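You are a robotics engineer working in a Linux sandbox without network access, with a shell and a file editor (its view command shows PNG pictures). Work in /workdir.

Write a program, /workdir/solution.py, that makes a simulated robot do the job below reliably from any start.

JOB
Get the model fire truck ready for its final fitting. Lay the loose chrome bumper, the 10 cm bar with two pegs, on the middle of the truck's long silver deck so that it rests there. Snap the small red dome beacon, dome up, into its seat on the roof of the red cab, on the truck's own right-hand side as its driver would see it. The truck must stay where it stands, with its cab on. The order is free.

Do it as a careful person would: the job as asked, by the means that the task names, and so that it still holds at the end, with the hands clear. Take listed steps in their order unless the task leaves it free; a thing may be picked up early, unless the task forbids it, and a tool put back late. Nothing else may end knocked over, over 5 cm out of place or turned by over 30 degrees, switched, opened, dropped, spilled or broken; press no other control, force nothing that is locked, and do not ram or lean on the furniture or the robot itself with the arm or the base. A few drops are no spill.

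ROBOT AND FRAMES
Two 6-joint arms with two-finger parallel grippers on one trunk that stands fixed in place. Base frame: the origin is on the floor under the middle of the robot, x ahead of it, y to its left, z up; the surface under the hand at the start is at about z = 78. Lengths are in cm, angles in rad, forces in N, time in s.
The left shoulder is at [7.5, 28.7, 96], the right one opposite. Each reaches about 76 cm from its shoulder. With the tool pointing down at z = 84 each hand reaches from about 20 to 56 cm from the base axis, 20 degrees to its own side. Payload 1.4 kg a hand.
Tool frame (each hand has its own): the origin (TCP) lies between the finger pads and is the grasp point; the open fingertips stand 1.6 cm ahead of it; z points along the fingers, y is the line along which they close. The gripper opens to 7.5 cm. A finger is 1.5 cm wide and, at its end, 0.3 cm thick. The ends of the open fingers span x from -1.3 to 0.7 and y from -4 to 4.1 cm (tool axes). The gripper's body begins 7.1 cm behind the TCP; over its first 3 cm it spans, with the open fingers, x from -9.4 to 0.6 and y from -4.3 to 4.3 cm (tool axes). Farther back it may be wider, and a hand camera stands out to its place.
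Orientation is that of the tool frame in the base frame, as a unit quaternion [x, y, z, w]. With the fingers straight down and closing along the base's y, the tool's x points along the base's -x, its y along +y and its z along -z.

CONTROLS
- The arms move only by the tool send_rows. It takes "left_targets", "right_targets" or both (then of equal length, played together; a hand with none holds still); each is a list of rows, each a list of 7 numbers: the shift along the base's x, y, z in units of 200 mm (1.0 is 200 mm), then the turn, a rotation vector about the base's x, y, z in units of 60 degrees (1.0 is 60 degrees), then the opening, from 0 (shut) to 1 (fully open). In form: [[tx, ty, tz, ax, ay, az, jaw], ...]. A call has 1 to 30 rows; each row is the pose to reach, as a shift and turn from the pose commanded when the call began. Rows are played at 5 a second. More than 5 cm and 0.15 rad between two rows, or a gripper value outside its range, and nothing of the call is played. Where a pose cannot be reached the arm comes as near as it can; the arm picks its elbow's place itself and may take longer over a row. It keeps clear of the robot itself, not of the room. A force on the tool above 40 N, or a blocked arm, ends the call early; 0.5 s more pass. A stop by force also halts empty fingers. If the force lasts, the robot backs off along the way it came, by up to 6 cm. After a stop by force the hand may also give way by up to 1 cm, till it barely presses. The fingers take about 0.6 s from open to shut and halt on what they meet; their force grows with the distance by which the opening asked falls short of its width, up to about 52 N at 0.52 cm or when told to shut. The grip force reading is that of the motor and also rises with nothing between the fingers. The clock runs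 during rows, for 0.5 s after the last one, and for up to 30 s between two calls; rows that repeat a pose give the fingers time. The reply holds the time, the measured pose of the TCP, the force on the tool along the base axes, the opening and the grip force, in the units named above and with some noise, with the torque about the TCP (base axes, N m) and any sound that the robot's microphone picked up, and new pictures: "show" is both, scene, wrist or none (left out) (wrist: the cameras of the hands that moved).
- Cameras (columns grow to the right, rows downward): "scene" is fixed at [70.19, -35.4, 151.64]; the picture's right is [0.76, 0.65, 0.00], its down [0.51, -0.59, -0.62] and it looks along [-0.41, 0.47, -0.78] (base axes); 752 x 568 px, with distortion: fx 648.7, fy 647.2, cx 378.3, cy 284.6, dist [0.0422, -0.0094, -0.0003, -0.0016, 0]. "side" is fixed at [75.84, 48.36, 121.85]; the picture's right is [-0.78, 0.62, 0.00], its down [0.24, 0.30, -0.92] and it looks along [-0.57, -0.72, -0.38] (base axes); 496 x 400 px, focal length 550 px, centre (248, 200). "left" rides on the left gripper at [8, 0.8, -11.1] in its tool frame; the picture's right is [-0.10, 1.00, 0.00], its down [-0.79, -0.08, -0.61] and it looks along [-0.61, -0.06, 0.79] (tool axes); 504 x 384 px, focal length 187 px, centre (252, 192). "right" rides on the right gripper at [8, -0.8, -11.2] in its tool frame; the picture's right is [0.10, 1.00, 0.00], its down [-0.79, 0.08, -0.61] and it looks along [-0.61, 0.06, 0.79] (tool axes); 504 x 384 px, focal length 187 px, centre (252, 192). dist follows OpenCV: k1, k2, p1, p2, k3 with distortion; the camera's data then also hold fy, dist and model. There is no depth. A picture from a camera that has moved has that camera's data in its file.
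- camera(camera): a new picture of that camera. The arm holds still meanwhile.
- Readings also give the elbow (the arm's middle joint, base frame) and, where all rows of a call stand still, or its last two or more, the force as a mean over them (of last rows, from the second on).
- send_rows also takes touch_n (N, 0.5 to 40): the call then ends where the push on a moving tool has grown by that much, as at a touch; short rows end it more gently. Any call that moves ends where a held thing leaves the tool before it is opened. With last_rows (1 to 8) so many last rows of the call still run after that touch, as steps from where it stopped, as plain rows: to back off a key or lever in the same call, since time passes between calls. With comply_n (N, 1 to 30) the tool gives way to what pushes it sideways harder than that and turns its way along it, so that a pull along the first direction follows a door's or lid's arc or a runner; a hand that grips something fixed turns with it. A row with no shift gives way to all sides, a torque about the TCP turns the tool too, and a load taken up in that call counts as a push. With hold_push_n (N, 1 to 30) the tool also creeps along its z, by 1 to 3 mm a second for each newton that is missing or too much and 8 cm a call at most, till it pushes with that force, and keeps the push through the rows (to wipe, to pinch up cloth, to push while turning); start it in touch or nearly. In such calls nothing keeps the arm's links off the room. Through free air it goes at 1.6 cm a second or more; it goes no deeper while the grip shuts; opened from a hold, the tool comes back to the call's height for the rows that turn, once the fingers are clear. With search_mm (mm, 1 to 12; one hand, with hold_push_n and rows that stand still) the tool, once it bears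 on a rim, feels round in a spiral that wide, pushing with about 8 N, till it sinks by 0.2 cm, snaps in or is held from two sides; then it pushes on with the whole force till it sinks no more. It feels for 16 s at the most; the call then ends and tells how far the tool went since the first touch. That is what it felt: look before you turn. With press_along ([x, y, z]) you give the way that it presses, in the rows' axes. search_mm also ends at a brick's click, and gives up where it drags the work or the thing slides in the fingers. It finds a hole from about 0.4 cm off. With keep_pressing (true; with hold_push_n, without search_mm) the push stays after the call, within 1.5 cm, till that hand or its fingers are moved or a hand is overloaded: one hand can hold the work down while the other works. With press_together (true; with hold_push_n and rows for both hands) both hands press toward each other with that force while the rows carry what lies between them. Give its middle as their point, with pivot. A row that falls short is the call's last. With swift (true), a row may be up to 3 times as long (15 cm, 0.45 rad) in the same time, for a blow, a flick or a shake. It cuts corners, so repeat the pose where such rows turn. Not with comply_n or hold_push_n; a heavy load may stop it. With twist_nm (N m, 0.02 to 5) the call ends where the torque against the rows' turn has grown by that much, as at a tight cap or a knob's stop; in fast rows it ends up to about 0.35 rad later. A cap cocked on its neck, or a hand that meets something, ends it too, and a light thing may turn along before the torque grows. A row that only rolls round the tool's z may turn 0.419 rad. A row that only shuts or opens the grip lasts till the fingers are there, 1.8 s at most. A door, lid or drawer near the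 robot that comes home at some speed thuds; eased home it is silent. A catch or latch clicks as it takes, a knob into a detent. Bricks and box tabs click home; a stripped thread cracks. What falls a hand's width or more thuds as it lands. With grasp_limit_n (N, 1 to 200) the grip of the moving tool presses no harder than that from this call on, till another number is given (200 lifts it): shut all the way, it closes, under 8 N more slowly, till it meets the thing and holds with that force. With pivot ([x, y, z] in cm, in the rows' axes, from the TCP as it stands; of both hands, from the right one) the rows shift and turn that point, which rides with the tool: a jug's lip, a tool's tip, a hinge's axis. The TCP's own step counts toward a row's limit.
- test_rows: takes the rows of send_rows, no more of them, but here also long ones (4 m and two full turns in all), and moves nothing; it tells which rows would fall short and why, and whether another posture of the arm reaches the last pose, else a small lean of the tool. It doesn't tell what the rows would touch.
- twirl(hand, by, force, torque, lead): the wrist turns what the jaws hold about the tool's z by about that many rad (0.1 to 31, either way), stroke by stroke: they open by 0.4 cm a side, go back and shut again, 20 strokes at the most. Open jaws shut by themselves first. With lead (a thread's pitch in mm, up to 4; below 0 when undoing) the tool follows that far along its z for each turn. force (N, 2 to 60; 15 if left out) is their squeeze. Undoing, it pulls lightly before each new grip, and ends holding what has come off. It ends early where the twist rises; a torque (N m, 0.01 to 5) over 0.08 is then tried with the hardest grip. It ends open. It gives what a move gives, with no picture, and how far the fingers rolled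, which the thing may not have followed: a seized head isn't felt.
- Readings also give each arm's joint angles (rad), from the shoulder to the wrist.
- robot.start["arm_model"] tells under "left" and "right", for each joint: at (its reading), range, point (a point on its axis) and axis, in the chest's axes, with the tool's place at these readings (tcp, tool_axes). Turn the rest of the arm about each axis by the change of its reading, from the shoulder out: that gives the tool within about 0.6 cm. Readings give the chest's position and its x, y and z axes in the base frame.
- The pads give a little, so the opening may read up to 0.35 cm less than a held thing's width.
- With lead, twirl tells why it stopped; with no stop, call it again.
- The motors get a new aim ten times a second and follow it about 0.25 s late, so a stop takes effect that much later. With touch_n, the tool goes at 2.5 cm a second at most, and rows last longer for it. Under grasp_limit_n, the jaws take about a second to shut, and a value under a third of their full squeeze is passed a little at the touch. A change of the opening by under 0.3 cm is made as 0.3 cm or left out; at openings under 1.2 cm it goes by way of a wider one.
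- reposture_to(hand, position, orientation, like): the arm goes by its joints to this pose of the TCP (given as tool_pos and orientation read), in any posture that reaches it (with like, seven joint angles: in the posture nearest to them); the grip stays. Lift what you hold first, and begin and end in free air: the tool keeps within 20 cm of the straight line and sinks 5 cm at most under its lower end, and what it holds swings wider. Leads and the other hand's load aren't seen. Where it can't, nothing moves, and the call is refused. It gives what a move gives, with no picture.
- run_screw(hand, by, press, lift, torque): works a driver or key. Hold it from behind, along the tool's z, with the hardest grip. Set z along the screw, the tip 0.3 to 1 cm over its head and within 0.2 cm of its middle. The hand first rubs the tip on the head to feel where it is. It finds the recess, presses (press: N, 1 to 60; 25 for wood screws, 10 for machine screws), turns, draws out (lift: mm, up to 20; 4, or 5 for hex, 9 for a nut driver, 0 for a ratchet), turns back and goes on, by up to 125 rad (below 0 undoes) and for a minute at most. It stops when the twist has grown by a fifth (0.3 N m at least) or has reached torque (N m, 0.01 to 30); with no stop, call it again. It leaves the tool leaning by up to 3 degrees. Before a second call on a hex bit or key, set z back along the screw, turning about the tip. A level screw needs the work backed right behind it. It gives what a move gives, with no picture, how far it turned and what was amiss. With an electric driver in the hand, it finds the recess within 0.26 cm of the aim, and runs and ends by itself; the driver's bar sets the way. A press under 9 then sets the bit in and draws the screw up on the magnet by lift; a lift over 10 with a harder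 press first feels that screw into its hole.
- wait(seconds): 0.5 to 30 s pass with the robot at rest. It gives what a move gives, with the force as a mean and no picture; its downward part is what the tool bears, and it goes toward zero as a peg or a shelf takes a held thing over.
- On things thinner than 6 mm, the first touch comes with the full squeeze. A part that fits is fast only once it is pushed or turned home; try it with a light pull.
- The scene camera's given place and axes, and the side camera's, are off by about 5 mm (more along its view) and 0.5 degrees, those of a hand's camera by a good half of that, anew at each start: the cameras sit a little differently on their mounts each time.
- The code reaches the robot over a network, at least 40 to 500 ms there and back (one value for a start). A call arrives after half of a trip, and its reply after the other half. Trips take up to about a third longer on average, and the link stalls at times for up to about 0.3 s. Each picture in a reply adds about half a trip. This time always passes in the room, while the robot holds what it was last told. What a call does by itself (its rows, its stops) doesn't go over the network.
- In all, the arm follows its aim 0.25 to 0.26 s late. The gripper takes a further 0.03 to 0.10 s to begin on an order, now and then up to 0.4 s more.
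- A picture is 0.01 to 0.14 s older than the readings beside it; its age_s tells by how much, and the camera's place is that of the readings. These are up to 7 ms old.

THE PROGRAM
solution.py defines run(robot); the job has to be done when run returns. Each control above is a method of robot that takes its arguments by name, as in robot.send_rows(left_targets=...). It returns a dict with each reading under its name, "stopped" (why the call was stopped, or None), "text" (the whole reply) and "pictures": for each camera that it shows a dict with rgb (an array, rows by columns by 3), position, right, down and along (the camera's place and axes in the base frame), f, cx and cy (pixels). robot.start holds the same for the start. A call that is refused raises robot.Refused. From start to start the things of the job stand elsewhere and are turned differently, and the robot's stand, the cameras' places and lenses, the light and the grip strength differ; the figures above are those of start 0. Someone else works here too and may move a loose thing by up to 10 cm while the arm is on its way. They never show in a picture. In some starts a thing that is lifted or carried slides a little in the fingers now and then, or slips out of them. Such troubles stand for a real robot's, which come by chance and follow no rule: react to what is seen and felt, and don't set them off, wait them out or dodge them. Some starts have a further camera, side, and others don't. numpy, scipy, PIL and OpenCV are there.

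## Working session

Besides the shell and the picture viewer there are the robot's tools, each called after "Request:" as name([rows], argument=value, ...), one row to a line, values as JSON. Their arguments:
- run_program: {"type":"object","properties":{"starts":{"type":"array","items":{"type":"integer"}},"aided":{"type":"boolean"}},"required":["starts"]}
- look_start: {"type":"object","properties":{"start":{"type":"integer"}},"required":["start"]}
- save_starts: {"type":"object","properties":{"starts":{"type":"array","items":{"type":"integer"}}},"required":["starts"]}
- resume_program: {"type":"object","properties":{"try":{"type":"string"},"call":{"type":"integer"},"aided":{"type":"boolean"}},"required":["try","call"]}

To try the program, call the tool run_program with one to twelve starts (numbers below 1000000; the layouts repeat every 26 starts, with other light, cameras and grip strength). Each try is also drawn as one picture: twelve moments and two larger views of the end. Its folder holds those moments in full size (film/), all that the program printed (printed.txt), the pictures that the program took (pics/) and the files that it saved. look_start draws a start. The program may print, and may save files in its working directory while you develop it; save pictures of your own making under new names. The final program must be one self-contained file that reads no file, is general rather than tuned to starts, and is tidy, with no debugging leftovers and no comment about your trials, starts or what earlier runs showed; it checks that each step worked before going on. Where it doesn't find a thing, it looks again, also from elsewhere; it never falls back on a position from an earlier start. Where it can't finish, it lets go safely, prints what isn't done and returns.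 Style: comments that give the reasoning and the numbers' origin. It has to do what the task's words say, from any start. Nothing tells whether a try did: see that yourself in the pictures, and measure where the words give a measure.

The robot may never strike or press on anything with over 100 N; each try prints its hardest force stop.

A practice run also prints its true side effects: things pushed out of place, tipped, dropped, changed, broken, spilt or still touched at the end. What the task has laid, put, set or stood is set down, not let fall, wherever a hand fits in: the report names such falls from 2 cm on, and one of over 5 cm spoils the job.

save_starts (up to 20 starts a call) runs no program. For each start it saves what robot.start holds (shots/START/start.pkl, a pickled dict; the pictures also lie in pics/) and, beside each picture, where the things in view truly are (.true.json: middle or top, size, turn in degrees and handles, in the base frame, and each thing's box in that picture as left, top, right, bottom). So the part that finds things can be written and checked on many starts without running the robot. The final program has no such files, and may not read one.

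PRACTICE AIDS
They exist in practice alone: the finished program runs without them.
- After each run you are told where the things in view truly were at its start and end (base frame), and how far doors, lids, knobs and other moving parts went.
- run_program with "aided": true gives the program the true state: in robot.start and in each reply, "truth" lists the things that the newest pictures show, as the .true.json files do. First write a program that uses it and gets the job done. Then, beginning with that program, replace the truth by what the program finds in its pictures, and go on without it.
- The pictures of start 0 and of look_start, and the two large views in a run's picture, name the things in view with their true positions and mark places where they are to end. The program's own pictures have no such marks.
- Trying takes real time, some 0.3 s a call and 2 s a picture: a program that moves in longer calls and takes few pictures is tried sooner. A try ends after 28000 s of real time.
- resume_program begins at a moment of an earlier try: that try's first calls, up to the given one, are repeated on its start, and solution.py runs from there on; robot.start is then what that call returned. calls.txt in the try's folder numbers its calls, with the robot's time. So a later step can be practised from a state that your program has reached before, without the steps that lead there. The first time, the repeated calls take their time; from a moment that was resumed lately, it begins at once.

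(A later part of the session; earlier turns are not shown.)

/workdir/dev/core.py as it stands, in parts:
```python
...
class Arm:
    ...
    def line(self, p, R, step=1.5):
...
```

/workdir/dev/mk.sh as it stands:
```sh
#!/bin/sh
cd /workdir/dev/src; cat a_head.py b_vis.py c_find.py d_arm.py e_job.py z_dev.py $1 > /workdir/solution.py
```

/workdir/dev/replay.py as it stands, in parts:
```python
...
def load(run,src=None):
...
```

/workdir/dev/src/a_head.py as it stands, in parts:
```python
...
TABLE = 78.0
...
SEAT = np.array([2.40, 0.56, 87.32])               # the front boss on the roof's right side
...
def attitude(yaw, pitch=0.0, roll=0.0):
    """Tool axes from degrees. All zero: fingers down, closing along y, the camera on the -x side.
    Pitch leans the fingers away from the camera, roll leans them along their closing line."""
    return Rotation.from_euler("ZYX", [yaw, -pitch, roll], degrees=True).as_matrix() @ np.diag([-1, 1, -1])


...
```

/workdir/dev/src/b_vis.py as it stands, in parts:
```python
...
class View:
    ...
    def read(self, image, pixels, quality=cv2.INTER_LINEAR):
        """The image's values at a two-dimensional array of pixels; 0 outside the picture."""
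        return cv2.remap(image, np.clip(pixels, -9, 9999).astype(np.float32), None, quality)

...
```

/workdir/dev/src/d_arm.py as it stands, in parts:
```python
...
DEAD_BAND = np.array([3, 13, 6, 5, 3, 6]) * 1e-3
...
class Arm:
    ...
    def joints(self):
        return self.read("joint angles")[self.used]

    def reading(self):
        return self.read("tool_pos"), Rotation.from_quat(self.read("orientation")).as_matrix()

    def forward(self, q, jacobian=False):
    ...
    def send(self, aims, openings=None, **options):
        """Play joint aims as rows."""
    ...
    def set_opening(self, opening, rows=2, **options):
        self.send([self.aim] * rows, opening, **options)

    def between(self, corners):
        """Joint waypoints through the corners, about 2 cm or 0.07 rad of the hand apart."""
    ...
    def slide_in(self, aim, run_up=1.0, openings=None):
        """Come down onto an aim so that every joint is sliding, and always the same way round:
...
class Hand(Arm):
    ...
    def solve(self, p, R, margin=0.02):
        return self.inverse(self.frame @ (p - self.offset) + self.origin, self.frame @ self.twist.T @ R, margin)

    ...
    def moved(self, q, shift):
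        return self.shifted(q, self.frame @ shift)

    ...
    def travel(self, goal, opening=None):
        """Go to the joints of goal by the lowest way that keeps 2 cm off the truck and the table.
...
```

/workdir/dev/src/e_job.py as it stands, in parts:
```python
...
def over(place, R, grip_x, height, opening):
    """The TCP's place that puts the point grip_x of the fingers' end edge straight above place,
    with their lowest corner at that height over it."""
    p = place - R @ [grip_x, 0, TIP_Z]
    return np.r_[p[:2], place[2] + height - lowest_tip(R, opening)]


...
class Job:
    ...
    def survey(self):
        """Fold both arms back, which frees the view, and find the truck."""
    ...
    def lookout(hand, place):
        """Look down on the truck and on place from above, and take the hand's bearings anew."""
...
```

```bash
cd /workdir/runs; for d in 065_* 068_*; do echo $d; grep -E "EXP|plan left" $d/notes.txt | sed 's/ y-*[0-9]*//g; s/be\[/[/g' | cut -c1-170; done
```

```text
065_start106
#6 plan left (13.20 -55 15) [12.2 -2.9 78.8] 
#36 EXP 0.62 0.63 35.9 [-0.02  0.01  0.03] [12.  -2.8 78.6] t0 [11.9 -2.7 78.7] t12 [10.3 -1.  78.5] t116 
#43 plan left (8.50 -50 12) [10.7 -1.5 78.8] 
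#50 plan left (8.50 -50 12) [10.7 -1.5 78.8] 
#57 plan left (8.50 -50 12) [10.7 -1.5 78.8] 
#64 plan left (8.50 -50 12) [10.7 -1.5 78.8] 
065_start110
#6 plan left (24.12 -55 27) [12.4 -2.8 78.8] 
#46 EXP 0.58 0.63 29.3 [ 0.15 -0.12  0.17] [12.  -2.8 78.6] t0 [12.1 -2.8 78.6] t5 [12.7 -5.1 78.5] t83 
#86 EXP 0.57 0.02 0.1 [ 0.14 -0.05  0.27] [12.4 -4.4 78.4] t100 [12.4 -4.5 78.4] t100 [12.4 -4.5 78.4] t100 
#120 EXP 0.37 0.0 32.9 [ 0.17 -0.05  0.24] [12.4 -4.5 78.4] t100 [12.6 -4.5 78.4] t100 [12.6 -4.5 78.4] t100 
#148 EXP 0.66 0.0 38.8 [ 0.03 -0.04  0.05] [12.6 -4.5 78.4] t100 [12.6 -4.5 78.4] t100 [12.6 -4.5 78.4] t100 
#172 EXP 0.70 0.0 23.4 [ 0.01 -0.    0.02] [12.6 -4.5 78.4] t100 [12.6 -4.5 78.4] t100 [12.6 -4.5 78.4] t100 
#236 EXP 0.87 0.0 11.9 [ 0.11  0.11 -0.14] [12.6 -4.5 78.4] t100 [ 8.5 -7.7 78.5] t124 [ 8.  -6.6 78.5] t103 
#243 plan left (52.91 5 21) [ 8.3 -6.5 78.8] 
#250 plan left (52.91 5 21) [ 8.3 -6.5 78.8] 
#257 plan left (52.91 5 21) [ 8.3 -6.5 78.8] 
#264 plan left (57.10 5 21) [ 8.3 -6.5 78.8] 
065_start120
#7 plan left (27.12 -55 30) [12.2 -2.8 78.8] 
#29 EXP 0.56 0.62 33.3 [0.01 0.02 0.01] [12.  -2.8 78.6] t0 [12.  -2.8 78.6] t7 [11.5 -2.1 78.5] t108 
#77 EXP 0.51 0.0 36.3 [-0.01 -0.02  0.01] [11.5 -2.2 78.4] t100 [11.5 -2.2 78.4] t100 [11.5 -2.2 78.4] t100 
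#85 EXP 0.34 0.0 8.6 [-0.01  0.07  0.29] [11.5 -2.2 78.4] t100 [11.6 -2.2 78.4] t100 [11.6 -2.2 78.4] t100 
#109 EXP 0.57 0.0 44.6 [0.01 0.   0.04] [11.6 -2.2 78.4] t100 [11.6 -2.2 78.4] t100 [11.6 -2.2 78.4] t100 
#115 EXP 0.68 0.0 5.1 [0.   0.   0.01] [11.6 -2.2 78.4] t100 [11.6 -2.2 78.4] t100 [11.6 -2.2 78.4] t100 
#133 EXP 0.82 0.0 19.2 [ 0.   -0.01  0.01] [11.6 -2.2 78.4] t100 [11.6 -2.2 78.4] t100 [11.6 -2.2 78.4] t100 
#139 EXP 0.95 0.0 9.8 [ 0.03 -0.01  0.02] [11.6 -2.2 78.4] t100 [11.6 -2.2 78.4] t100 [11.6 -2.2 78.4] t100 
#151 EXP 0.61 0.0 6.4 [-0.    0.01 -0.01] [11.6 -2.2 78.4] t100 [11.6 -2.2 78.4] t100 [11.6 -2.2 78.4] t100 
#161 EXP full 0.73 0.0 0.0 [-0.02 -0.   -0.05] [-0.02 -0.   -0.05] [11.6 -2.2 78.4] t100 [11.6 -2.2 78.4] t100 [11.6 -2.2 78.4] t100 
065_start121
#6 plan left (34.65 -50 33) [12.1 -2.7 78.8] 
#34 EXP 0.61 0.62 43.9 [0.02 0.   0.02] [12.  -2.8 78.6] t0 [12.1 -2.8 78.6] t7 [11.8 -2.8 78.5] t36 
#50 EXP 0.49 0.0 28.8 [-0.01 -0.04  0.01] [11.8 -2.8 78.5] t36 [13.5 -4.7 78.6] t142 [13.8 -5.1 78.5] t97 
#68 EXP 0.39 0.0 42.0 [ 0.01 -0.01  0.03] [13.7 -5.1 78.5] t104 [14.4 -5.3 78.5] t102 [14.4 -5.3 78.5] t104 
#106 EXP 0.57 0.0 45.9 [ 0.03 -0.02  0.11] [14.4 -5.3 78.5] t104 [14.3 -5.3 78.4] t100 [14.3 -5.3 78.4] t100 
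#118 EXP 0.68 0.0 12.0 [-0.    0.06 -0.11] [14.3 -5.3 78.4] t100 [14.3 -5.3 78.4] t100 [14.3 -5.3 78.4] t100 
#134 EXP 0.76 0.03 0.0 [-0.    0.02  0.  ] [14.3 -5.3 78.4] t100 [14.3 -5.3 78.4] t100 [14.3 -5.3 78.4] t100 
#140 EXP 0.94 0.0 29.7 [ 0.   -0.02  0.  ] [14.3 -5.3 78.4] t100 [14.3 -5.3 78.4] t100 [14.3 -5.3 78.4] t100 
#146 EXP 0.56 0.0 10.7 [0.02 0.05 0.01] [14.3 -5.3 78.4] t100 [14.3 -5.3 78.4] t100 [14.3 -5.3 78.4] t100 
#160 EXP full 0.68 0.0 0.0 [ 0.   -0.03  0.02] [ 0.   -0.03  0.01] [14.3 -5.3 78.4] t100 [14.3 -5.3 78.4] t100 [14.3 -5.3 78.4] t100 
068_start110
#6 plan left (21.74 -50 24) [12.2 -2.9 78.8] 
#104 EXP z 0.16 f -0.01 jump 0.01 0.00 w 0.59 0.59  t0  t1 open 0.05 [12.  -2.8 78.6] t0 
#113 EXP z 0.20 f -0.04 jump 0.02 0.00 w 0.58 0.58  t0  t0 open 0.04 [12.  -2.8 78.6] t0 
#126 EXP z 0.03 f 0.04 jump 0.00 -0.02 w 0.59 0.59  t2  t2 open 0.01 [12.  -2.9 78.6] t0 
#141 EXP z 0.15 f -0.07 jump -0.01 0.00 w 0.59 0.59  t0  t0 open 0.01 [12.  -2.8 78.6] t0 
#166 EXP z 0.01 f 0.06 jump 0.00 -0.01 w 0.59 0.61  t2  t2 open 0.01 [11.   0.1 78.5] t105 
068_start120
#7 plan left (27.12 -55 30) [12.2 -2.8 78.8] 
#41 EXP z 0.11 f 0.08 jump 0.01 0.02 w 0.59 0.58  t0  t0 open 0.01 [12.  -2.8 78.6] t0 
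#68 EXP z 0.17 f 0.03 jump -0.04 0.02 w 0.58 0.58  t1  t1 open 0.11 [12.  -2.8 78.6] t0 
#95 EXP z 0.02 f -0.06 jump 0.01 0.00 w 0.61 0.61  t3  t2 open 0.04 [12.1 -2.8 78.6] t0 
#170 EXP z 0.25 f 0.08 jump 0.07 0.09 w 0.0 0.0 163(old) 163(old) open 0.02 [ 28.  -36.3  78.8] t104(old) 
068_start121
#6 plan left (40.97 -50 33) [12.1 -2.8 78.8] 
#34 EXP z 0.06 f -0.06 jump 0.03 0.08 w 0.59 0.59  t0  t0 open 0.02 [12.1 -2.8 78.6] t0 
#45 EXP z 0.21 f -0.06 jump -0.03 0.00 w 0.56 0.56  t0  t0 open 0.02 [12.1 -2.8 78.6] t0 
#62 EXP z 0.05 f -0.02 jump 0.02 0.01 w 0.59 0.59  t2  t2 open 0.15 [12.2 -2.8 78.6] t0 
#115 EXP z 0.18 f -0.04 jump 0.01 0.04 w 0.56 0.56  t0  t0 open 0.00 [12.2 -2.9 78.6] t0 
#146 EXP z -0.01 f 0.03 jump -0.03 0.00 w 0.62 0.62  t2  t2 open 0.05 [12.3 -2.9 78.6] t0 
#155 EXP z 0.12 f -0.04 jump -0.02 -0.01 w 0.62 0.62  t1  t1 open 0.05 [12.2 -2.9 78.6] t0 
#180 EXP z 0.30 f 0.09 jump -0.02 0.01 w 0.62 0.62  t0  t0 open 0.09 [12.3 -2.9 78.6] t0 
#211 EXP z -0.01 f 0.00 jump 0.23 0.40 w 0.59 0.62  t1  t1 open 0.31 [12.3 -2.1 78.4] t100 
068_start122
#6 plan left (12.12 -55 15) [12.1 -2.8 78.8] 
#32 EXP z 0.09 f -0.01 jump 0.07 0.01 w 0.59 0.59  t0  t0 open 0.05 [12.  -2.9 78.6] t0 
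#45 EXP z 0.13 f -0.03 jump -0.03 -0.01 w 0.59 0.59  t0  t0 open 0.02 [12.  -2.9 78.6] t0 
#54 EXP z -0.00 f -0.06 jump -0.01 0.00 w 0.61 0.59  t3  t2 open 0.00 [12.  -2.8 78.6] t1 
```

```bash
cd /workdir/dev; cat > y9.py <<'E'
SAVE=False
def run(robot):
    job=Job(robot); job.survey(); hand=job.left; L=job.link; rng=np.random.default_rng(0); out=[]
    job.lookout(hand,SEAT)
    for pitch in (12,24,39):
        R=attitude(-50,pitch); q0=hand.solve(over(np.array([13,-2.8,TABLE+3.5]),R,0.4,0,2.8),R,0.06)
        if q0 is None or q0[2]<0.8: continue
        hand.travel(q0,2.6)
        for rep in range(9):
            for bias in (0,0.6,1.2):
                aim=hand.moved(q0,rng.normal(size=3)*0.1)
                J=hand.forward(aim,True)[2]; way=np.array([3.5,16,10.5,0,0,9])*1e-3
                way[3:5]=np.linalg.lstsq(J[:2,3:5],-J[:2]@way,rcond=None)[0]
                lead=np.sign(way)*DEAD_BAND; back=hand.between([hand.aim,aim-way-lead])
                aims=back+back[-1:]+[aim+lead-way*k/3 for k in range(3,-1,-1)]+[aim+lead,aim+bias*lead]
                hand.send(aims+aims[-1:],[2.6]*len(aims)+[1.6])
                rec=[]
                def st(): rec.append((hand.joints(),hand.reading()[0],hand.read('wrist_force'),hand.read('moment')))
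                st()
                for o in (0,1.6,0):
                    hand.set_opening(o,1); st()
                out.append(dict(pitch=pitch,bias=bias,aim=aim,lead=lead,rec=rec,J=J))
    pickle.dump(out,open('jump.pkl','wb'))
E
./mk.sh ../y9.py
```

```text
(no output)
```

Request:
run_program(starts=[132,110,105,125], aided=true)

```text
start 132: the program ran to its end; ended at 349 s after 223 calls; force stops 0; side effects: none; picture: runs/070_start132/film.png
truly, at the start (base frame, cm): chrome bumper middle [52.1, -7.6, 79.4], turned 147.0 degrees; truck deck top [40.2, -8.8, 83.8], turned -90.0 degrees; truck cab middle [40.0, 9.8, 83.8], turned -90.0 degrees; boom rest middle [40.0, 2.3, 85.1], turned -90.0 degrees; front left wheel middle [35.8, 7.5, 80.1], turned to -0.0 degrees (shut 0.0, open 360.0); front right wheel middle [44.2, 7.5, 80.1], turned to -0.0 degrees (shut 0.0, open 360.0); model fire truck middle [39.9, -7.9, 82.1], turned -90.0 degrees; roof beacon middle [52.0, 7.0, 78.6], turned -90.0 degrees; rear left wheel middle [36.5, -20.4, 80.1], turned to -0.0 degrees (shut 0.0, open 360.0); rear right wheel middle [43.4, -20.4, 80.1], turned to -0.0 degrees (shut 0.0, open 360.0); wax tin middle [60.5, -48.0, 78.7], turned -90.0 degrees
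truly, at the end (base frame, cm): chrome bumper middle [52.1, -7.6, 79.4], turned 147.0 degrees; truck deck top [40.2, -8.8, 83.8], turned -90.0 degrees; truck cab middle [40.0, 9.8, 83.8], turned -90.0 degrees; roof beacon middle [52.0, 7.0, 78.6], turned -90.0 degrees; boom rest middle [40.0, 2.3, 85.1], turned -90.0 degrees; model fire truck middle [39.9, -7.9, 82.1], turned -90.0 degrees; rear right wheel middle [43.4, -20.4, 80.1], turned to -0.0 degrees (shut 0.0, open 360.0); rear left wheel middle [36.5, -20.4, 80.1], turned to -0.0 degrees (shut 0.0, open 360.0); paper towel middle [88.3, 4.6, 78.3], its own corners [[77.6, 17.6, 78.3], [78.6, -9.1, 78.7], [99.0, -9.0, 78.3], [98.1, 18.5, 78.3]], 100% lying open; tub lid middle [84.8, 25.5, 78.6], turned -90.0 degrees; paper towel middle [90.3, 5.6, 78.4], its own corners [[80.8, 19.3, 78.4], [79.3, -7.7, 78.4], [99.7, -8.6, 78.4], [101.0, 19.7, 78.3]], 100% lying open; wax tin middle [60.5, -48.0, 78.7], turned -90.0 degrees
truly, parts that move: front left wheel turns from 0 (shut) to 360 (open) degrees: -0 at the start, -0 to -0 on the way, -0 at the end; front right wheel turns from 0 (shut) to 360 (open) degrees: -0 at the start, -0 to -0 on the way, -0 at the end; rear left wheel turns from 0 (shut) to 360 (open) degrees: -0 at the start, -0 to -0 on the way, -0 at the end; rear right wheel turns from 0 (shut) to 360 (open) degrees: -0 at the start, -0 to -0 on the way, -0 at the end; clothes peg leg turns from 0 (shut) to 14 (open) degrees: -0 at the start, -0 to -0 on the way, -0 at the end; magnifier head turns from -15 (shut) to 60 (open) degrees: -0 at the start, -0 to -0 on the way, -0 at the end

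start 110: the program ran to its end; ended at 193 s after 114 calls; force stops 0; side effects: none; picture: runs/070_start110/film.png
truly, at the start (base frame, cm): chrome bumper middle [58.6, -26.6, 79.3], turned -3.0 degrees; truck deck top [45.2, -8.8, 83.8], turned -90.0 degrees; truck cab middle [45.0, 9.8, 83.8], turned -90.0 degrees; front left wheel middle [40.8, 7.5, 80.1], turned to -0.0 degrees (shut 0.0, open 360.0); boom rest middle [45.0, 2.3, 85.1], turned -90.0 degrees; model fire truck middle [44.9, -7.9, 82.1], turned -90.0 degrees; front right wheel middle [49.2, 7.5, 80.1], turned to -0.0 degrees (shut 0.0, open 360.0); rear left wheel middle [41.5, -20.4, 80.1], turned to -0.0 degrees (shut 0.0, open 360.0); roof beacon middle [57.0, 7.0, 78.6], turned -90.0 degrees; rear right wheel middle [48.4, -20.4, 80.1], turned to -0.0 degrees (shut 0.0, open 360.0)
truly, at the end (base frame, cm): chrome bumper middle [58.6, -26.6, 79.3], turned -3.0 degrees; truck deck top [45.2, -8.8, 83.8], turned -90.0 degrees; truck cab middle [45.0, 9.8, 83.8], turned -90.0 degrees; roof beacon middle [57.0, 7.0, 78.6], turned -90.0 degrees; front right wheel middle [49.2, 7.5, 80.1], turned to -0.0 degrees (shut 0.0, open 360.0); boom rest middle [45.0, 2.3, 85.1], turned -90.0 degrees; model fire truck middle [44.9, -7.9, 82.1], turned -90.0 degrees; ladder bracket middle [86.0, 2.6, 78.5], turned 129.0 degrees; rear right wheel middle [48.4, -20.4, 80.1], turned to -0.0 degrees (shut 0.0, open 360.0); ladder bracket middle [86.3, -1.1, 78.5], turned -98.0 degrees; ladder bracket middle [86.4, -3.4, 78.5], turned 63.0 degrees; rear left wheel middle [41.5, -20.4, 80.1], turned to -0.0 degrees (shut 0.0, open 360.0); paper towel middle [93.3, 4.6, 78.3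], its own corners [[82.6, 17.6, 78.3], [83.6, -9.1, 78.7], [104.0, -9.0, 78.3], [103.1, 18.5, 78.3]], 100% lying open; tub lid middle [89.8, 25.5, 78.6], turned -90.0 degrees; paper towel middle [95.3, 5.6, 78.4], its own corners [[85.8, 19.3, 78.4], [84.3, -7.7, 78.4], [104.7, -8.6, 78.4], [106.0, 19.7, 78.3]], 100% lying open
truly, parts that move: front left wheel turns from 0 (shut) to 360 (open) degrees: -0 at the start, -0 to -0 on the way, -0 at the end; front right wheel turns from 0 (shut) to 360 (open) degrees: -0 at the start, -0 to -0 on the way, -0 at the end; rear left wheel turns from 0 (shut) to 360 (open) degrees: -0 at the start, -0 to -0 on the way, -0 at the end; rear right wheel turns from 0 (shut) to 360 (open) degrees: -0 at the start, -0 to -0 on the way, -0 at the end; magnifier head turns from -15 (shut) to 60 (open) degrees: -0 at the start, -0 to -0 on the way, -0 at the end

start 105: the program ran to its end; ended at 211 s after 114 calls; force stops 0; side effects: none; picture: runs/070_start105/film.png
truly, at the start (base frame, cm): chrome bumper middle [56.3, -9.4, 79.2], turned 9.0 degrees; truck deck top [45.2, -8.8, 83.8], turned -90.0 degrees; truck cab middle [45.0, 9.8, 83.8], turned -90.0 degrees; front left wheel middle [40.8, 7.5, 80.1], turned to -0.0 degrees (shut 0.0, open 360.0); boom rest middle [45.0, 2.3, 85.1], turned -90.0 degrees; model fire truck middle [44.9, -7.9, 82.1], turned -90.0 degrees; front right wheel middle [49.2, 7.5, 80.1], turned to -0.0 degrees (shut 0.0, open 360.0); rear left wheel middle [41.5, -20.4, 80.1], turned to -0.0 degrees (shut 0.0, open 360.0); roof beacon middle [57.0, 7.0, 78.6], turned -90.0 degrees; rear right wheel middle [48.4, -20.4, 80.1], turned to -0.0 degrees (shut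 0.0, open 360.0)
truly, at the end (base frame, cm): chrome bumper middle [56.3, -9.4, 79.2], turned 9.0 degrees; truck deck top [45.2, -8.8, 83.8], turned -90.0 degrees; truck cab middle [45.0, 9.8, 83.8], turned -90.0 degrees; roof beacon middle [57.0, 7.0, 78.6], turned -90.0 degrees; front right wheel middle [49.2, 7.5, 80.1], turned to -0.0 degrees (shut 0.0, open 360.0); boom rest middle [45.0, 2.3, 85.1], turned -90.0 degrees; model fire truck middle [44.9, -7.9, 82.1], turned -90.0 degrees; rear right wheel middle [48.4, -20.4, 80.1], turned to -0.0 degrees (shut 0.0, open 360.0); rear left wheel middle [41.5, -20.4, 80.1], turned to -0.0 degrees (shut 0.0, open 360.0); paper towel middle [93.3, 4.6, 78.3], its own corners [[82.6, 17.6, 78.3], [83.6, -9.1, 78.7], [104.0, -9.0, 78.3], [103.1, 18.5, 78.3]], 100% lying open; tub lid middle [89.8, 25.5, 78.6], turned -90.0 degrees; paper towel middle [95.3, 5.6, 78.4], its own corners [[85.8, 19.3, 78.4], [84.3, -7.7, 78.4], [104.7, -8.6, 78.4], [106.0, 19.7, 78.3]], 100% lying open
truly, parts that move: front left wheel turns from 0 (shut) to 360 (open) degrees: -0 at the start, -0 to -0 on the way, -0 at the end; front right wheel turns from 0 (shut) to 360 (open) degrees: -0 at the start, -0 to -0 on the way, -0 at the end; rear left wheel turns from 0 (shut) to 360 (open) degrees: -0 at the start, -0 to -0 on the way, -0 at the end; rear right wheel turns from 0 (shut) to 360 (open) degrees: -0 at the start, -0 to -0 on the way, -0 at the end; magnifier head turns from -15 (shut) to 60 (open) degrees: -0 at the start, -0 to -0 on the way, -0 at the end

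start 125: the program ran to its end; ended at 353 s after 223 calls; force stops 0; side effects: none; picture: runs/070_start125/film.png
truly, at the start (base frame, cm): chrome bumper middle [58.5, -15.2, 79.3], turned 5.0 degrees; truck deck top [45.2, -3.8, 83.8], turned -90.0 degrees; truck cab middle [45.0, 14.8, 83.8], turned -90.0 degrees; front left wheel middle [40.8, 12.5, 80.1], turned to -0.0 degrees (shut 0.0, open 360.0); boom rest middle [45.0, 7.3, 85.1], turned -90.0 degrees; front right wheel middle [49.2, 12.5, 80.1], turned to -0.0 degrees (shut 0.0, open 360.0); model fire truck middle [44.9, -2.9, 82.1], turned -90.0 degrees; roof beacon middle [57.0, 12.0, 78.6], turned -90.0 degrees; rear left wheel middle [41.5, -15.4, 80.1], turned to -0.0 degrees (shut 0.0, open 360.0); rear right wheel middle [48.4, -15.4, 80.1], turned to -0.0 degrees (shut 0.0, open 360.0); wax tin middle [65.5, -43.0, 78.7], turned -90.0 degrees; dusting brush middle [60.7, -63.4, 78.5], turned -89.0 degrees
truly, at the end (base frame, cm): chrome bumper middle [58.5, -15.2, 79.3], turned 5.0 degrees; truck deck top [45.2, -3.8, 83.8], turned -90.0 degrees; truck cab middle [45.0, 14.8, 83.8], turned -90.0 degrees; roof beacon middle [57.0, 12.0, 78.6], turned -90.0 degrees; front right wheel middle [49.2, 12.5, 80.1], turned to -0.0 degrees (shut 0.0, open 360.0); boom rest middle [45.0, 7.3, 85.1], turned -90.0 degrees; model fire truck middle [44.9, -2.9, 82.1], turned -90.0 degrees; mirror stay middle [83.7, 20.0, 78.4], turned -90.0 degrees; mirror head middle [85.2, 18.0, 78.5], turned -90.0 degrees; rear right wheel middle [48.4, -15.4, 80.1], turned to -0.0 degrees (shut 0.0, open 360.0); ladder bracket middle [86.0, 7.6, 78.5], turned 129.0 degrees; mirror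 stay middle [86.7, 16.6, 78.5], turned -90.0 degrees; ladder bracket middle [86.3, 3.9, 78.5], turned -98.0 degrees; mirror stay middle [87.0, 19.6, 78.5], turned -90.0 degrees; ladder bracket middle [86.4, 1.6, 78.5], turned 63.0 degrees; mirror head middle [87.4, 20.8, 78.5], turned -90.0 degrees
truly, parts that move: front left wheel turns from 0 (shut) to 360 (open) degrees: -0 at the start, -0 to -0 on the way, -0 at the end; front right wheel turns from 0 (shut) to 360 (open) degrees: -0 at the start, -0 to -0 on the way, -0 at the end; rear left wheel turns from 0 (shut) to 360 (open) degrees: -0 at the start, -0 to -0 on the way, -0 at the end; rear right wheel turns from 0 (shut) to 360 (open) degrees: -0 at the start, -0 to -0 on the way, -0 at the end
```

```bash
cd /workdir/dev; ./mk.sh; cat > j5.py <<'E'
import pickle,glob,numpy as np,sys
np.set_printoptions(precision=2,suppress=True,linewidth=220)
for d in sorted(glob.glob('/workdir/runs/%s_*'%sys.argv[1])):
    O=pickle.load(open(d+'/jump.pkl','rb'))
    for p in sorted({o['pitch'] for o in O}):
        for b in sorted({o['bias'] for o in O}):
            S=[o for o in O if o['pitch']==p and o['bias']==b]
            z=np.array([[r[1][2] for r in o['rec']] for o in S]); dz=np.diff(z,axis=1)
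            tr=np.array([o['rec'][0][0]-o['aim'] for o in S])*1e3
            print(d[-3:],p,b,'elb %.2f'%S[0]['aim'][2],'first',(dz[:,0]*100).round().astype(int),'later rms %.2f'%np.sqrt((dz[:,1:]**2).mean()),'q-aim',tr.mean(0).round(),tr.std(0).round())
E
python3 j5.py 070
```

```text
105 39 0 elb 1.34 first [ 1  2  4  0 -1  0 -1  5  0] later rms 0.04 q-aim [-5. -5.  1. -2. -3.  2.] [1. 2. 4. 4. 2. 2.]
105 39 0.6 elb 1.34 first [-2  0  0 -2 -2  1  0  7 -2] later rms 0.01 q-aim [-5. -4. -1. -1. -3.  2.] [1. 1. 3. 3. 2. 1.]
105 39 1.2 elb 1.33 first [ -8 -27   0  -2  -3  -2 -25  -1 -21] later rms 0.07 q-aim [-4. -1.  3. -6. -2.  5.] [1. 2. 4. 5. 2. 1.]
110 39 0 elb 1.32 first [-7  1  1  1  0  2 -1  0  1] later rms 0.01 q-aim [ 0. -4. -2.  7.  1. -2.] [1. 2. 5. 4. 2. 2.]
110 39 0.6 elb 1.32 first [-9 -4  0 -1  0 -4  1 -1  0] later rms 0.02 q-aim [ 2. -4.  0.  5.  3.  0.] [1. 3. 7. 5. 2. 3.]
110 39 1.2 elb 1.32 first [ -4  -1   4 -25  -5 -15 -16  -1 -21] later rms 0.08 q-aim [ 3. -0.  3.  2.  3.  3.] [1. 2. 5. 4. 2. 3.]
125 24 0 elb 0.83 first [-18 -47   1  -3   0  12   1   0   3] later rms 0.12 q-aim [  3. -10.  26. -17.  -7.   1.] [1. 2. 6. 5. 2. 2.]
125 24 0.6 elb 0.83 first [-65  -4 -29 -24   6  -9  -1   0   0] later rms 0.13 q-aim [  4.  -6.  25. -18.  -6.   2.] [1. 5. 9. 8. 1. 1.]
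125 24 1.2 elb 0.83 first [-14 -12  -9  -5  -7  -2 -11   1 -28] later rms 0.15 q-aim [  4.  -7.  34. -23.  -6.   4.] [1. 2. 6. 5. 2. 2.]
125 39 0 elb 1.35 first [ 0  4  0 -7  2  0 -5  0 -1] later rms 0.06 q-aim [ -2.  -4.   4.  -7. -10.   2.] [1. 3. 5. 5. 2. 2.]
125 39 0.6 elb 1.35 first [  0 -12 -14  -4  -7   0 -12  -2  -1] later rms 0.07 q-aim [-2. -4.  3. -4. -9.  3.] [1. 3. 5. 6. 2. 1.]
125 39 1.2 elb 1.34 first [  1  -2   0  -4 -16  -7   0 -21   0] later rms 0.04 q-aim [ -1.  -1.   9. -11.  -8.   5.] [1. 3. 5. 4. 2. 2.]
132 24 0 elb 1.16 first [ 1 24 -8  3  5  1  1  0  8] later rms 0.04 q-aim [ -0.   4. -12.   8.  -2.   4.] [1. 3. 5. 4. 1. 2.]
132 24 0.6 elb 1.16 first [-18  -3   7   0   0  -7  -1   0   0] later rms 0.05 q-aim [ -1.   6. -13.   6.  -3.   4.] [1. 2. 6. 3. 1. 1.]
132 24 1.2 elb 1.16 first [-25  -1  -1 -13  -6   0  -5 -19  -1] later rms 0.10 q-aim [ 1.  9. -9.  4. -1.  7.] [1. 4. 7. 5. 1. 2.]
132 39 0 elb 1.60 first [ 0  1 -3 -2  0  1  0  0  0] later rms 0.03 q-aim [-1. -6. -0.  4. -7. -5.] [1. 3. 2. 3. 2. 1.]
132 39 0.6 elb 1.60 first [-2  4 -1 -4  1 -2 -1  4  1] later rms 0.04 q-aim [ 0. -6.  3.  1. -4. -2.] [2. 2. 3. 3. 2. 1.]
132 39 1.2 elb 1.59 first [-12  -1 -11  -1  -1   0  -3 -12  -1] later rms 0.01 q-aim [ 2. -4.  6. -3. -4.  1.] [1. 2. 3. 3. 2. 3.]
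```

```bash
cd /workdir/dev; cat > j6.py <<'E'
import pickle,glob,numpy as np,sys
import matplotlib; matplotlib.use('Agg'); import matplotlib.pyplot as plt
np.set_printoptions(precision=2,suppress=True,linewidth=220)
G=[]
for d in sorted(glob.glob('/workdir/runs/%s_*'%sys.argv[1])):
    O=pickle.load(open(d+'/jump.pkl','rb'))
    for p in sorted({o['pitch'] for o in O}):
        S=[o for o in O if o['pitch']==p]; X=[];Y=[];Z=[];T=[];K=[]
        for o in S:
            for k in range(3):
                a,b=o['rec'][k],o['rec'][k+1]
                X.append(a[0]-o['aim']-o['bias']*o['lead']); Y.append(b[0]-a[0]); Z.append(b[1][2]-a[1][2]);K.append(k)
                T.append(o['J'][:3].T@b[2]/100+o['J'][3:].T@b[3]/20)
        G.append((d[-3:]+' p%d e%.2f'%(p,o['aim'][2]),np.array(X)*1e3,np.array(Y)*1e3,np.array(Z),np.array(T),np.array(K)))
fig,ax=plt.subplots(4,len(G),figsize=(20,11))
for i,(n,X,Y,Z,T,K) in enumerate(G):
    for r,j in enumerate((1,2,3)):
        ax[r,i].scatter(X[:,j]+np.random.normal(size=len(X))*.2,Y[:,j]+np.random.normal(size=len(X))*.2,c=K==0,s=12,cmap='coolwarm'); ax[r,i].set_title(n+' j%d'%(j+1)); ax[r,i].set_ylim(-15,15)
    ax[3,i].scatter(T[:,2],Y[:,2],s=12)
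plt.tight_layout(); plt.savefig('m.png',dpi=70)
E
python3 j6.py 070
```

```text
Traceback (most recent call last):
  File "/workdir/dev/j6.py", line 2, in <module>
    import matplotlib; matplotlib.use('Agg'); import matplotlib.pyplot as plt
    ^^^^^^^^^^^^^^^^^
ModuleNotFoundError: No module named 'matplotlib'
```

```bash
cd /workdir/dev; cat > j6.py <<'E'
import pickle,glob,numpy as np,sys,cv2
np.set_printoptions(precision=2,suppress=True,linewidth=220)
G=[]
for d in sorted(glob.glob('/workdir/runs/%s_*'%sys.argv[1])):
    O=pickle.load(open(d+'/jump.pkl','rb'))
    for p in sorted({o['pitch'] for o in O}):
        S=[o for o in O if o['pitch']==p]; X=[];Y=[];Z=[];T=[];K=[]
        for o in S:
            for k in range(3):
                a,b=o['rec'][k],o['rec'][k+1]
                X.append(a[0]-o['aim']-o['bias']*o['lead']); Y.append(b[0]-a[0]); Z.append(b[1][2]-a[1][2]);K.append(k)
                T.append(o['J'][:3].T@b[2]/100+o['J'][3:].T@b[3]/20)
        G.append((d[-3:]+' p%d e%.2f'%(p,o['aim'][2]),np.array(X)*1e3,np.array(Y)*1e3,np.array(Z),np.array(T),np.array(K)))
W=220; im=np.full((4*W,W*len(G),3),255,np.uint8)
def sc(r,i,x,y,c,name,sx,sy):
    o=np.array([i*W+W//2,r*W+W//2]); cv2.rectangle(im,(i*W,r*W),(i*W+W,r*W+W),(0,0,0)); cv2.line(im,(i*W,o[1]),(i*W+W,o[1]),(200,200,200))
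    cv2.putText(im,name,(i*W+3,r*W+12),0,.4,(0,0,0))
    for a,b,k in zip(x-np.mean(x),y,c): cv2.circle(im,(int(o[0]+a*sx),int(o[1]-b*sy)),2,(0,0,255) if k else (255,0,0),-1)
for i,(n,X,Y,Z,T,K) in enumerate(G):
    nz=lambda:np.random.normal(size=len(X))*.2
    for r,j in enumerate((1,2,3)): sc(r,i,X[:,j]+nz(),Y[:,j]+nz(),K==0,n+' j%d'%(j+1),6,7)
    sc(3,i,T[:,2],Y[:,2]+nz(),K==0,'tau3 after',35,7)
    print(n,'tau std',T.std(0),'corr(x,tau)',[round(np.corrcoef(X[:,j]+Y[:,j],T[:,j])[0,1],2) for j in range(6)])
cv2.imwrite('m.png',im)
E
python3 j6.py 070
```

```text
105 p39 e1.34 tau std [0.32 0.51 0.69 0.44 0.1  0.05] corr(x,tau) [np.float64(0.1), np.float64(0.43), np.float64(0.15), np.float64(0.32), np.float64(0.17), np.float64(-0.22)]
110 p39 e1.32 tau std [0.35 0.44 0.63 0.4  0.11 0.05] corr(x,tau) [np.float64(-0.04), np.float64(0.3), np.float64(0.2), np.float64(0.14), np.float64(0.14), np.float64(0.32)]
125 p24 e0.84 tau std [0.38 0.77 1.19 1.01 0.11 0.12] corr(x,tau) [np.float64(-0.04), np.float64(-0.02), np.float64(-0.05), np.float64(0.14), np.float64(0.08), np.float64(-0.27)]
125 p39 e1.36 tau std [0.31 0.42 0.67 0.46 0.11 0.06] corr(x,tau) [np.float64(-0.0), np.float64(0.34), np.float64(-0.03), np.float64(0.25), np.float64(0.18), np.float64(-0.17)]
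132 p24 e1.17 tau std [0.3  0.5  0.81 0.62 0.09 0.06] corr(x,tau) [np.float64(-0.1), np.float64(0.24), np.float64(0.12), np.float64(0.07), np.float64(0.15), np.float64(-0.14)]
132 p39 e1.61 tau std [0.28 0.41 0.53 0.33 0.1  0.04] corr(x,tau) [np.float64(-0.18), np.float64(0.46), np.float64(0.21), np.float64(0.03), np.float64(0.3), np.float64(-0.23)]
```

View /workdir/dev/m.png

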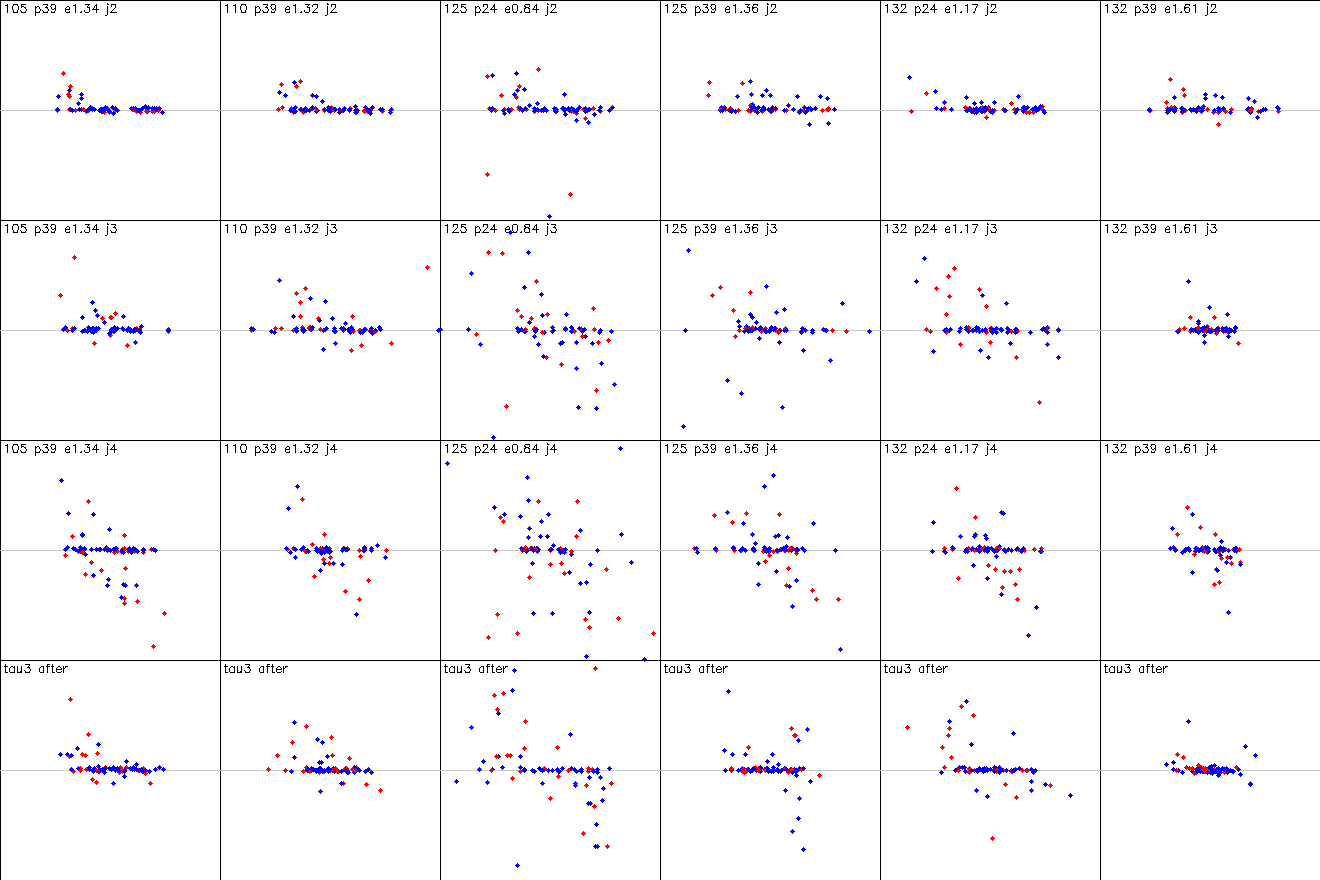

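```bash
cd /workdir/dev; cat > y10.py <<'E'
SAVE=False
def run(robot):
    job=Job(robot); job.survey(); hand=job.left; L=job.link; rng=np.random.default_rng(0); out=[]
    job.lookout(hand,SEAT)
    for elb in (1.0,1.15):
        for pitch in range(0,50):
            R=attitude(-50,pitch); q0=hand.solve(over(np.array([13,-2.8,TABLE+3.5]),R,0.4,0,2.8),R,0.06)
            if q0 is not None and q0[2]>elb: break
        hand.travel(q0,2.6); tr=[]
        for rep in range(22):
            for bias in (-1,0,0.3):
                aim=hand.moved(q0,rng.normal(size=3)*0.1)
                J=hand.forward(aim,True)[2]; way=np.array([3.5,16,10.5,0,0,9])*1e-3
                way[3:5]=np.linalg.lstsq(J[:2,3:5],-J[:2]@way,rcond=None)[0]
                lead=np.sign(way)*DEAD_BAND
                hand.slide_in(aim,openings=(2.6,1.6)); tr.append(hand.joints()-aim)
                if rep<2: continue
                rec=[]
                def st(): rec.append((hand.joints(),hand.reading()[0],hand.read('wrist_force'),hand.read('moment')))
                st()
                hand.send([aim if bias<0 else hand.joints()-np.mean(tr[-8:],axis=0)+bias*lead],0); st()
                out.append(dict(pitch=pitch,bias=bias,aim=aim,lead=lead,rec=rec,J=J))
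    pickle.dump(out,open('jump.pkl','wb'))
E
./mk.sh ../y10.py
```

```text
(no output)
```

Request:
run_program(starts=[132,105,125], aided=true)

```text
start 132: the program ran to its end; ended at 525 s after 259 calls; force stops 0; side effects: none; picture: runs/071_start132/film.png
truly, at the start (base frame, cm): chrome bumper middle [52.1, -7.6, 79.4], turned 147.0 degrees; truck deck top [40.2, -8.8, 83.8], turned -90.0 degrees; truck cab middle [40.0, 9.8, 83.8], turned -90.0 degrees; boom rest middle [40.0, 2.3, 85.1], turned -90.0 degrees; front left wheel middle [35.8, 7.5, 80.1], turned to -0.0 degrees (shut 0.0, open 360.0); front right wheel middle [44.2, 7.5, 80.1], turned to -0.0 degrees (shut 0.0, open 360.0); model fire truck middle [39.9, -7.9, 82.1], turned -90.0 degrees; roof beacon middle [52.0, 7.0, 78.6], turned -90.0 degrees; rear left wheel middle [36.5, -20.4, 80.1], turned to -0.0 degrees (shut 0.0, open 360.0); rear right wheel middle [43.4, -20.4, 80.1], turned to -0.0 degrees (shut 0.0, open 360.0); wax tin middle [60.5, -48.0, 78.7], turned -90.0 degrees
truly, at the end (base frame, cm): chrome bumper middle [52.1, -7.6, 79.4], turned 147.0 degrees; truck deck top [40.2, -8.8, 83.8], turned -90.0 degrees; truck cab middle [40.0, 9.8, 83.8], turned -90.0 degrees; roof beacon middle [52.0, 7.0, 78.6], turned -90.0 degrees; boom rest middle [40.0, 2.3, 85.1], turned -90.0 degrees; model fire truck middle [39.9, -7.9, 82.1], turned -90.0 degrees; rear right wheel middle [43.4, -20.4, 80.1], turned to -0.0 degrees (shut 0.0, open 360.0); rear left wheel middle [36.5, -20.4, 80.1], turned to -0.0 degrees (shut 0.0, open 360.0); paper towel middle [88.3, 4.6, 78.3], its own corners [[77.6, 17.6, 78.3], [78.6, -9.1, 78.7], [99.0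, -9.0, 78.3], [98.1, 18.5, 78.3]], 100% lying open; tub lid middle [84.8, 25.5, 78.6], turned -90.0 degrees; paper towel middle [90.3, 5.6, 78.4], its own corners [[80.8, 19.3, 78.4], [79.3, -7.7, 78.4], [99.7, -8.6, 78.4], [101.0, 19.7, 78.3]], 100% lying open; wax tin middle [60.5, -48.0, 78.7], turned -90.0 degrees
truly, parts that move: front left wheel turns from 0 (shut) to 360 (open) degrees: -0 at the start, -0 to -0 on the way, -0 at the end; front right wheel turns from 0 (shut) to 360 (open) degrees: -0 at the start, -0 to -0 on the way, -0 at the end; rear left wheel turns from 0 (shut) to 360 (open) degrees: -0 at the start, -0 to -0 on the way, -0 at the end; rear right wheel turns from 0 (shut) to 360 (open) degrees: -0 at the start, -0 to -0 on the way, -0 at the end; clothes peg leg turns from 0 (shut) to 14 (open) degrees: -0 at the start, -0 to -0 on the way, -0 at the end; magnifier head turns from -15 (shut) to 60 (open) degrees: -0 at the start, -0 to -0 on the way, -0 at the end

start 105: the program ran to its end; ended at 585 s after 259 calls; force stops 0; side effects: none; picture: runs/071_start105/film.png
truly, at the start (base frame, cm): chrome bumper middle [56.3, -9.4, 79.2], turned 9.0 degrees; truck deck top [45.2, -8.8, 83.8], turned -90.0 degrees; truck cab middle [45.0, 9.8, 83.8], turned -90.0 degrees; front left wheel middle [40.8, 7.5, 80.1], turned to -0.0 degrees (shut 0.0, open 360.0); boom rest middle [45.0, 2.3, 85.1], turned -90.0 degrees; model fire truck middle [44.9, -7.9, 82.1], turned -90.0 degrees; front right wheel middle [49.2, 7.5, 80.1], turned to -0.0 degrees (shut 0.0, open 360.0); rear left wheel middle [41.5, -20.4, 80.1], turned to -0.0 degrees (shut 0.0, open 360.0); roof beacon middle [57.0, 7.0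, 78.6], turned -90.0 degrees; rear right wheel middle [48.4, -20.4, 80.1], turned to -0.0 degrees (shut 0.0, open 360.0)
truly, at the end (base frame, cm): chrome bumper middle [56.3, -9.4, 79.2], turned 9.0 degrees; truck deck top [45.2, -8.8, 83.8], turned -90.0 degrees; truck cab middle [45.0, 9.8, 83.8], turned -90.0 degrees; roof beacon middle [57.0, 7.0, 78.6], turned -90.0 degrees; front right wheel middle [49.2, 7.5, 80.1], turned to -0.0 degrees (shut 0.0, open 360.0); boom rest middle [45.0, 2.3, 85.1], turned -90.0 degrees; model fire truck middle [44.9, -7.9, 82.1], turned -90.0 degrees; rear right wheel middle [48.4, -20.4, 80.1], turned to -0.0 degrees (shut 0.0, open 360.0); rear left wheel middle [41.5, -20.4, 80.1], turned to -0.0 degrees (shut 0.0, open 360.0); paper towel middle [93.3, 4.6, 78.3], its own corners [[82.6, 17.6, 78.3], [83.6, -9.1, 78.7], [104.0, -9.0, 78.3], [103.1, 18.5, 78.3]], 100% lying open; tub lid middle [89.8, 25.5, 78.6], turned -90.0 degrees; paper towel middle [95.3, 5.6, 78.4], its own corners [[85.8, 19.3, 78.4], [84.3, -7.7, 78.4], [104.7, -8.6, 78.4], [106.0, 19.7, 78.3]], 100% lying open
truly, parts that move: front left wheel turns from 0 (shut) to 360 (open) degrees: -0 at the start, -0 to -0 on the way, -0 at the end; front right wheel turns from 0 (shut) to 360 (open) degrees: -0 at the start, -0 to -0 on the way, -0 at the end; rear left wheel turns from 0 (shut) to 360 (open) degrees: -0 at the start, -0 to -0 on the way, -0 at the end; rear right wheel turns from 0 (shut) to 360 (open) degrees: -0 at the start, -0 to -0 on the way, -0 at the end; magnifier head turns from -15 (shut) to 60 (open) degrees: -0 at the start, -0 to -0 on the way, -0 at the end

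start 125: the program ran to its end; ended at 534 s after 259 calls; force stops 0; side effects: none; picture: runs/071_start125/film.png
truly, at the start (base frame, cm): chrome bumper middle [58.5, -15.2, 79.3], turned 5.0 degrees; truck deck top [45.2, -3.8, 83.8], turned -90.0 degrees; truck cab middle [45.0, 14.8, 83.8], turned -90.0 degrees; front left wheel middle [40.8, 12.5, 80.1], turned to -0.0 degrees (shut 0.0, open 360.0); boom rest middle [45.0, 7.3, 85.1], turned -90.0 degrees; front right wheel middle [49.2, 12.5, 80.1], turned to -0.0 degrees (shut 0.0, open 360.0); model fire truck middle [44.9, -2.9, 82.1], turned -90.0 degrees; roof beacon middle [57.0, 12.0, 78.6], turned -90.0 degrees; rear left wheel middle [41.5, -15.4, 80.1], turned to -0.0 degrees (shut 0.0, open 360.0); rear right wheel middle [48.4, -15.4, 80.1], turned to -0.0 degrees (shut 0.0, open 360.0); wax tin middle [65.5, -43.0, 78.7], turned -90.0 degrees; dusting brush middle [60.7, -63.4, 78.5], turned -89.0 degrees
truly, at the end (base frame, cm): chrome bumper middle [58.5, -15.2, 79.3], turned 5.0 degrees; truck deck top [45.2, -3.8, 83.8], turned -90.0 degrees; truck cab middle [45.0, 14.8, 83.8], turned -90.0 degrees; roof beacon middle [57.0, 12.0, 78.6], turned -90.0 degrees; front right wheel middle [49.2, 12.5, 80.1], turned to -0.0 degrees (shut 0.0, open 360.0); boom rest middle [45.0, 7.3, 85.1], turned -90.0 degrees; model fire truck middle [44.9, -2.9, 82.1], turned -90.0 degrees; mirror stay middle [83.7, 20.0, 78.4], turned -90.0 degrees; mirror head middle [85.2, 18.0, 78.5], turned -90.0 degrees; ladder bracket middle [86.0, 7.6, 78.5], turned 129.0 degrees; rear right wheel middle [48.4, -15.4, 80.1], turned to -0.0 degrees (shut 0.0, open 360.0); mirror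 stay middle [86.7, 16.6, 78.5], turned -90.0 degrees; ladder bracket middle [86.3, 3.9, 78.5], turned -98.0 degrees; mirror stay middle [87.0, 19.6, 78.5], turned -90.0 degrees; ladder bracket middle [86.4, 1.6, 78.5], turned 63.0 degrees; mirror head middle [87.4, 20.8, 78.5], turned -90.0 degrees
truly, parts that move: front left wheel turns from 0 (shut) to 360 (open) degrees: -0 at the start, -0 to -0 on the way, -0 at the end; front right wheel turns from 0 (shut) to 360 (open) degrees: -0 at the start, -0 to -0 on the way, -0 at the end; rear left wheel turns from 0 (shut) to 360 (open) degrees: -0 at the start, -0 to -0 on the way, -0 at the end; rear right wheel turns from 0 (shut) to 360 (open) degrees: -0 at the start, -0 to -0 on the way, -0 at the end
```

```bash
cd /workdir/dev; ./mk.sh; python3 j5.py 071 2>/dev/null | sed 's/later rms nan//; s/q-aim.*//'
```

```text
105 30 -1 elb 1.02 first [ 0  1 -3  5 -7  1 -1 -2  2 16  4 15 -1 -1  7  1 -1  6  1 -1]  
105 30 0 elb 1.01 first [ 3 -3  5  0  2  5  6  3 15 19  1 14 -2 11 13 -1  0 -1 21  2]  
105 30 0.3 elb 1.01 first [  0  -5  -7   0 -11  -4  -3  -5   4   2   2  -2  -5  -1 -11  -4  -2  -3   4  -4]  
105 34 -1 elb 1.17 first [ 15   0  -2   2   1   0  -1   0  -2   1   1 -13   0   0   3  -8  -1 -18 -15   1]  
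105 34 0 elb 1.15 first [ 3 -5  1 -1  2  1 -2 -2  1  0 -1  2  0  2 -2  0  2 -1  1  1]  
105 34 0.3 elb 1.17 first [  3   0 -25 -14   1 -19  -5  -7   0  -8  -2 -15  -3 -26  -1   4   0   0  -3 -23]  
125 27 -1 elb 1.01 first [ 1  0 -1 -8  3  3  1  1  0  0 -5  0 -2  1  3  1  0  2 -3  0]  
125 27 0 elb 1.00 first [  2   0   1   0  -1   4   8   4  10 -31   3  17   1 -13   1   0  -1  19  -1  -2]  
125 27 0.3 elb 1.00 first [-13   0  -3  -8 -21   0   2  10   5 -19  -9   1  -9 -15  -1 -38  -2 -21 -16   0]  
125 32 -1 elb 1.18 first [34  3  0  1  0  6  0 -1 -4  1  4  0  0  0  5  0  6  3  2 -2]  
125 32 0 elb 1.16 first [-1  2 -1  7  0  5  2 -2  5  1  0  0  2 -4 25  1 -4 14  1  5]  
125 32 0.3 elb 1.18 first [ -1   4  -1  -2  -5  -2 -11  -2   0   1   8 -23   0   2  -1  -3 -14   5   1  -2]  
132 21 -1 elb 1.03 first [-9  0  0  1  1  9  1  6 -1 -1  0 -2 -1  1  7 -1 -2  5  8 -1]  
132 21 0 elb 1.03 first [ 1 13  0  0  0 10 -4 25  1  0 14 -9  4  8 -3  7 -1  6  7  1]  
132 21 0.3 elb 1.03 first [  2 -15   3  -9   4   4   1  -2 -15 -32 -13  -1 -12 -29 -22   0   0 -15   4 -15]  
132 25 -1 elb 1.18 first [ -5 -13   0   5   4   0   0   0   0   1  -2   0   0   1   0  -2   0   0   0  -4]  
132 25 0 elb 1.17 first [ 0 28  1  6 15  0  1  0  7  1  0  2  0  0  0  1 -1  0 -2 -1]  
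132 25 0.3 elb 1.19 first [  1  -2  -1  -5   3   7   0 -11  -3  -3  -3  -3  -6   2  -2   2  -1   1  -3  -8]  
```

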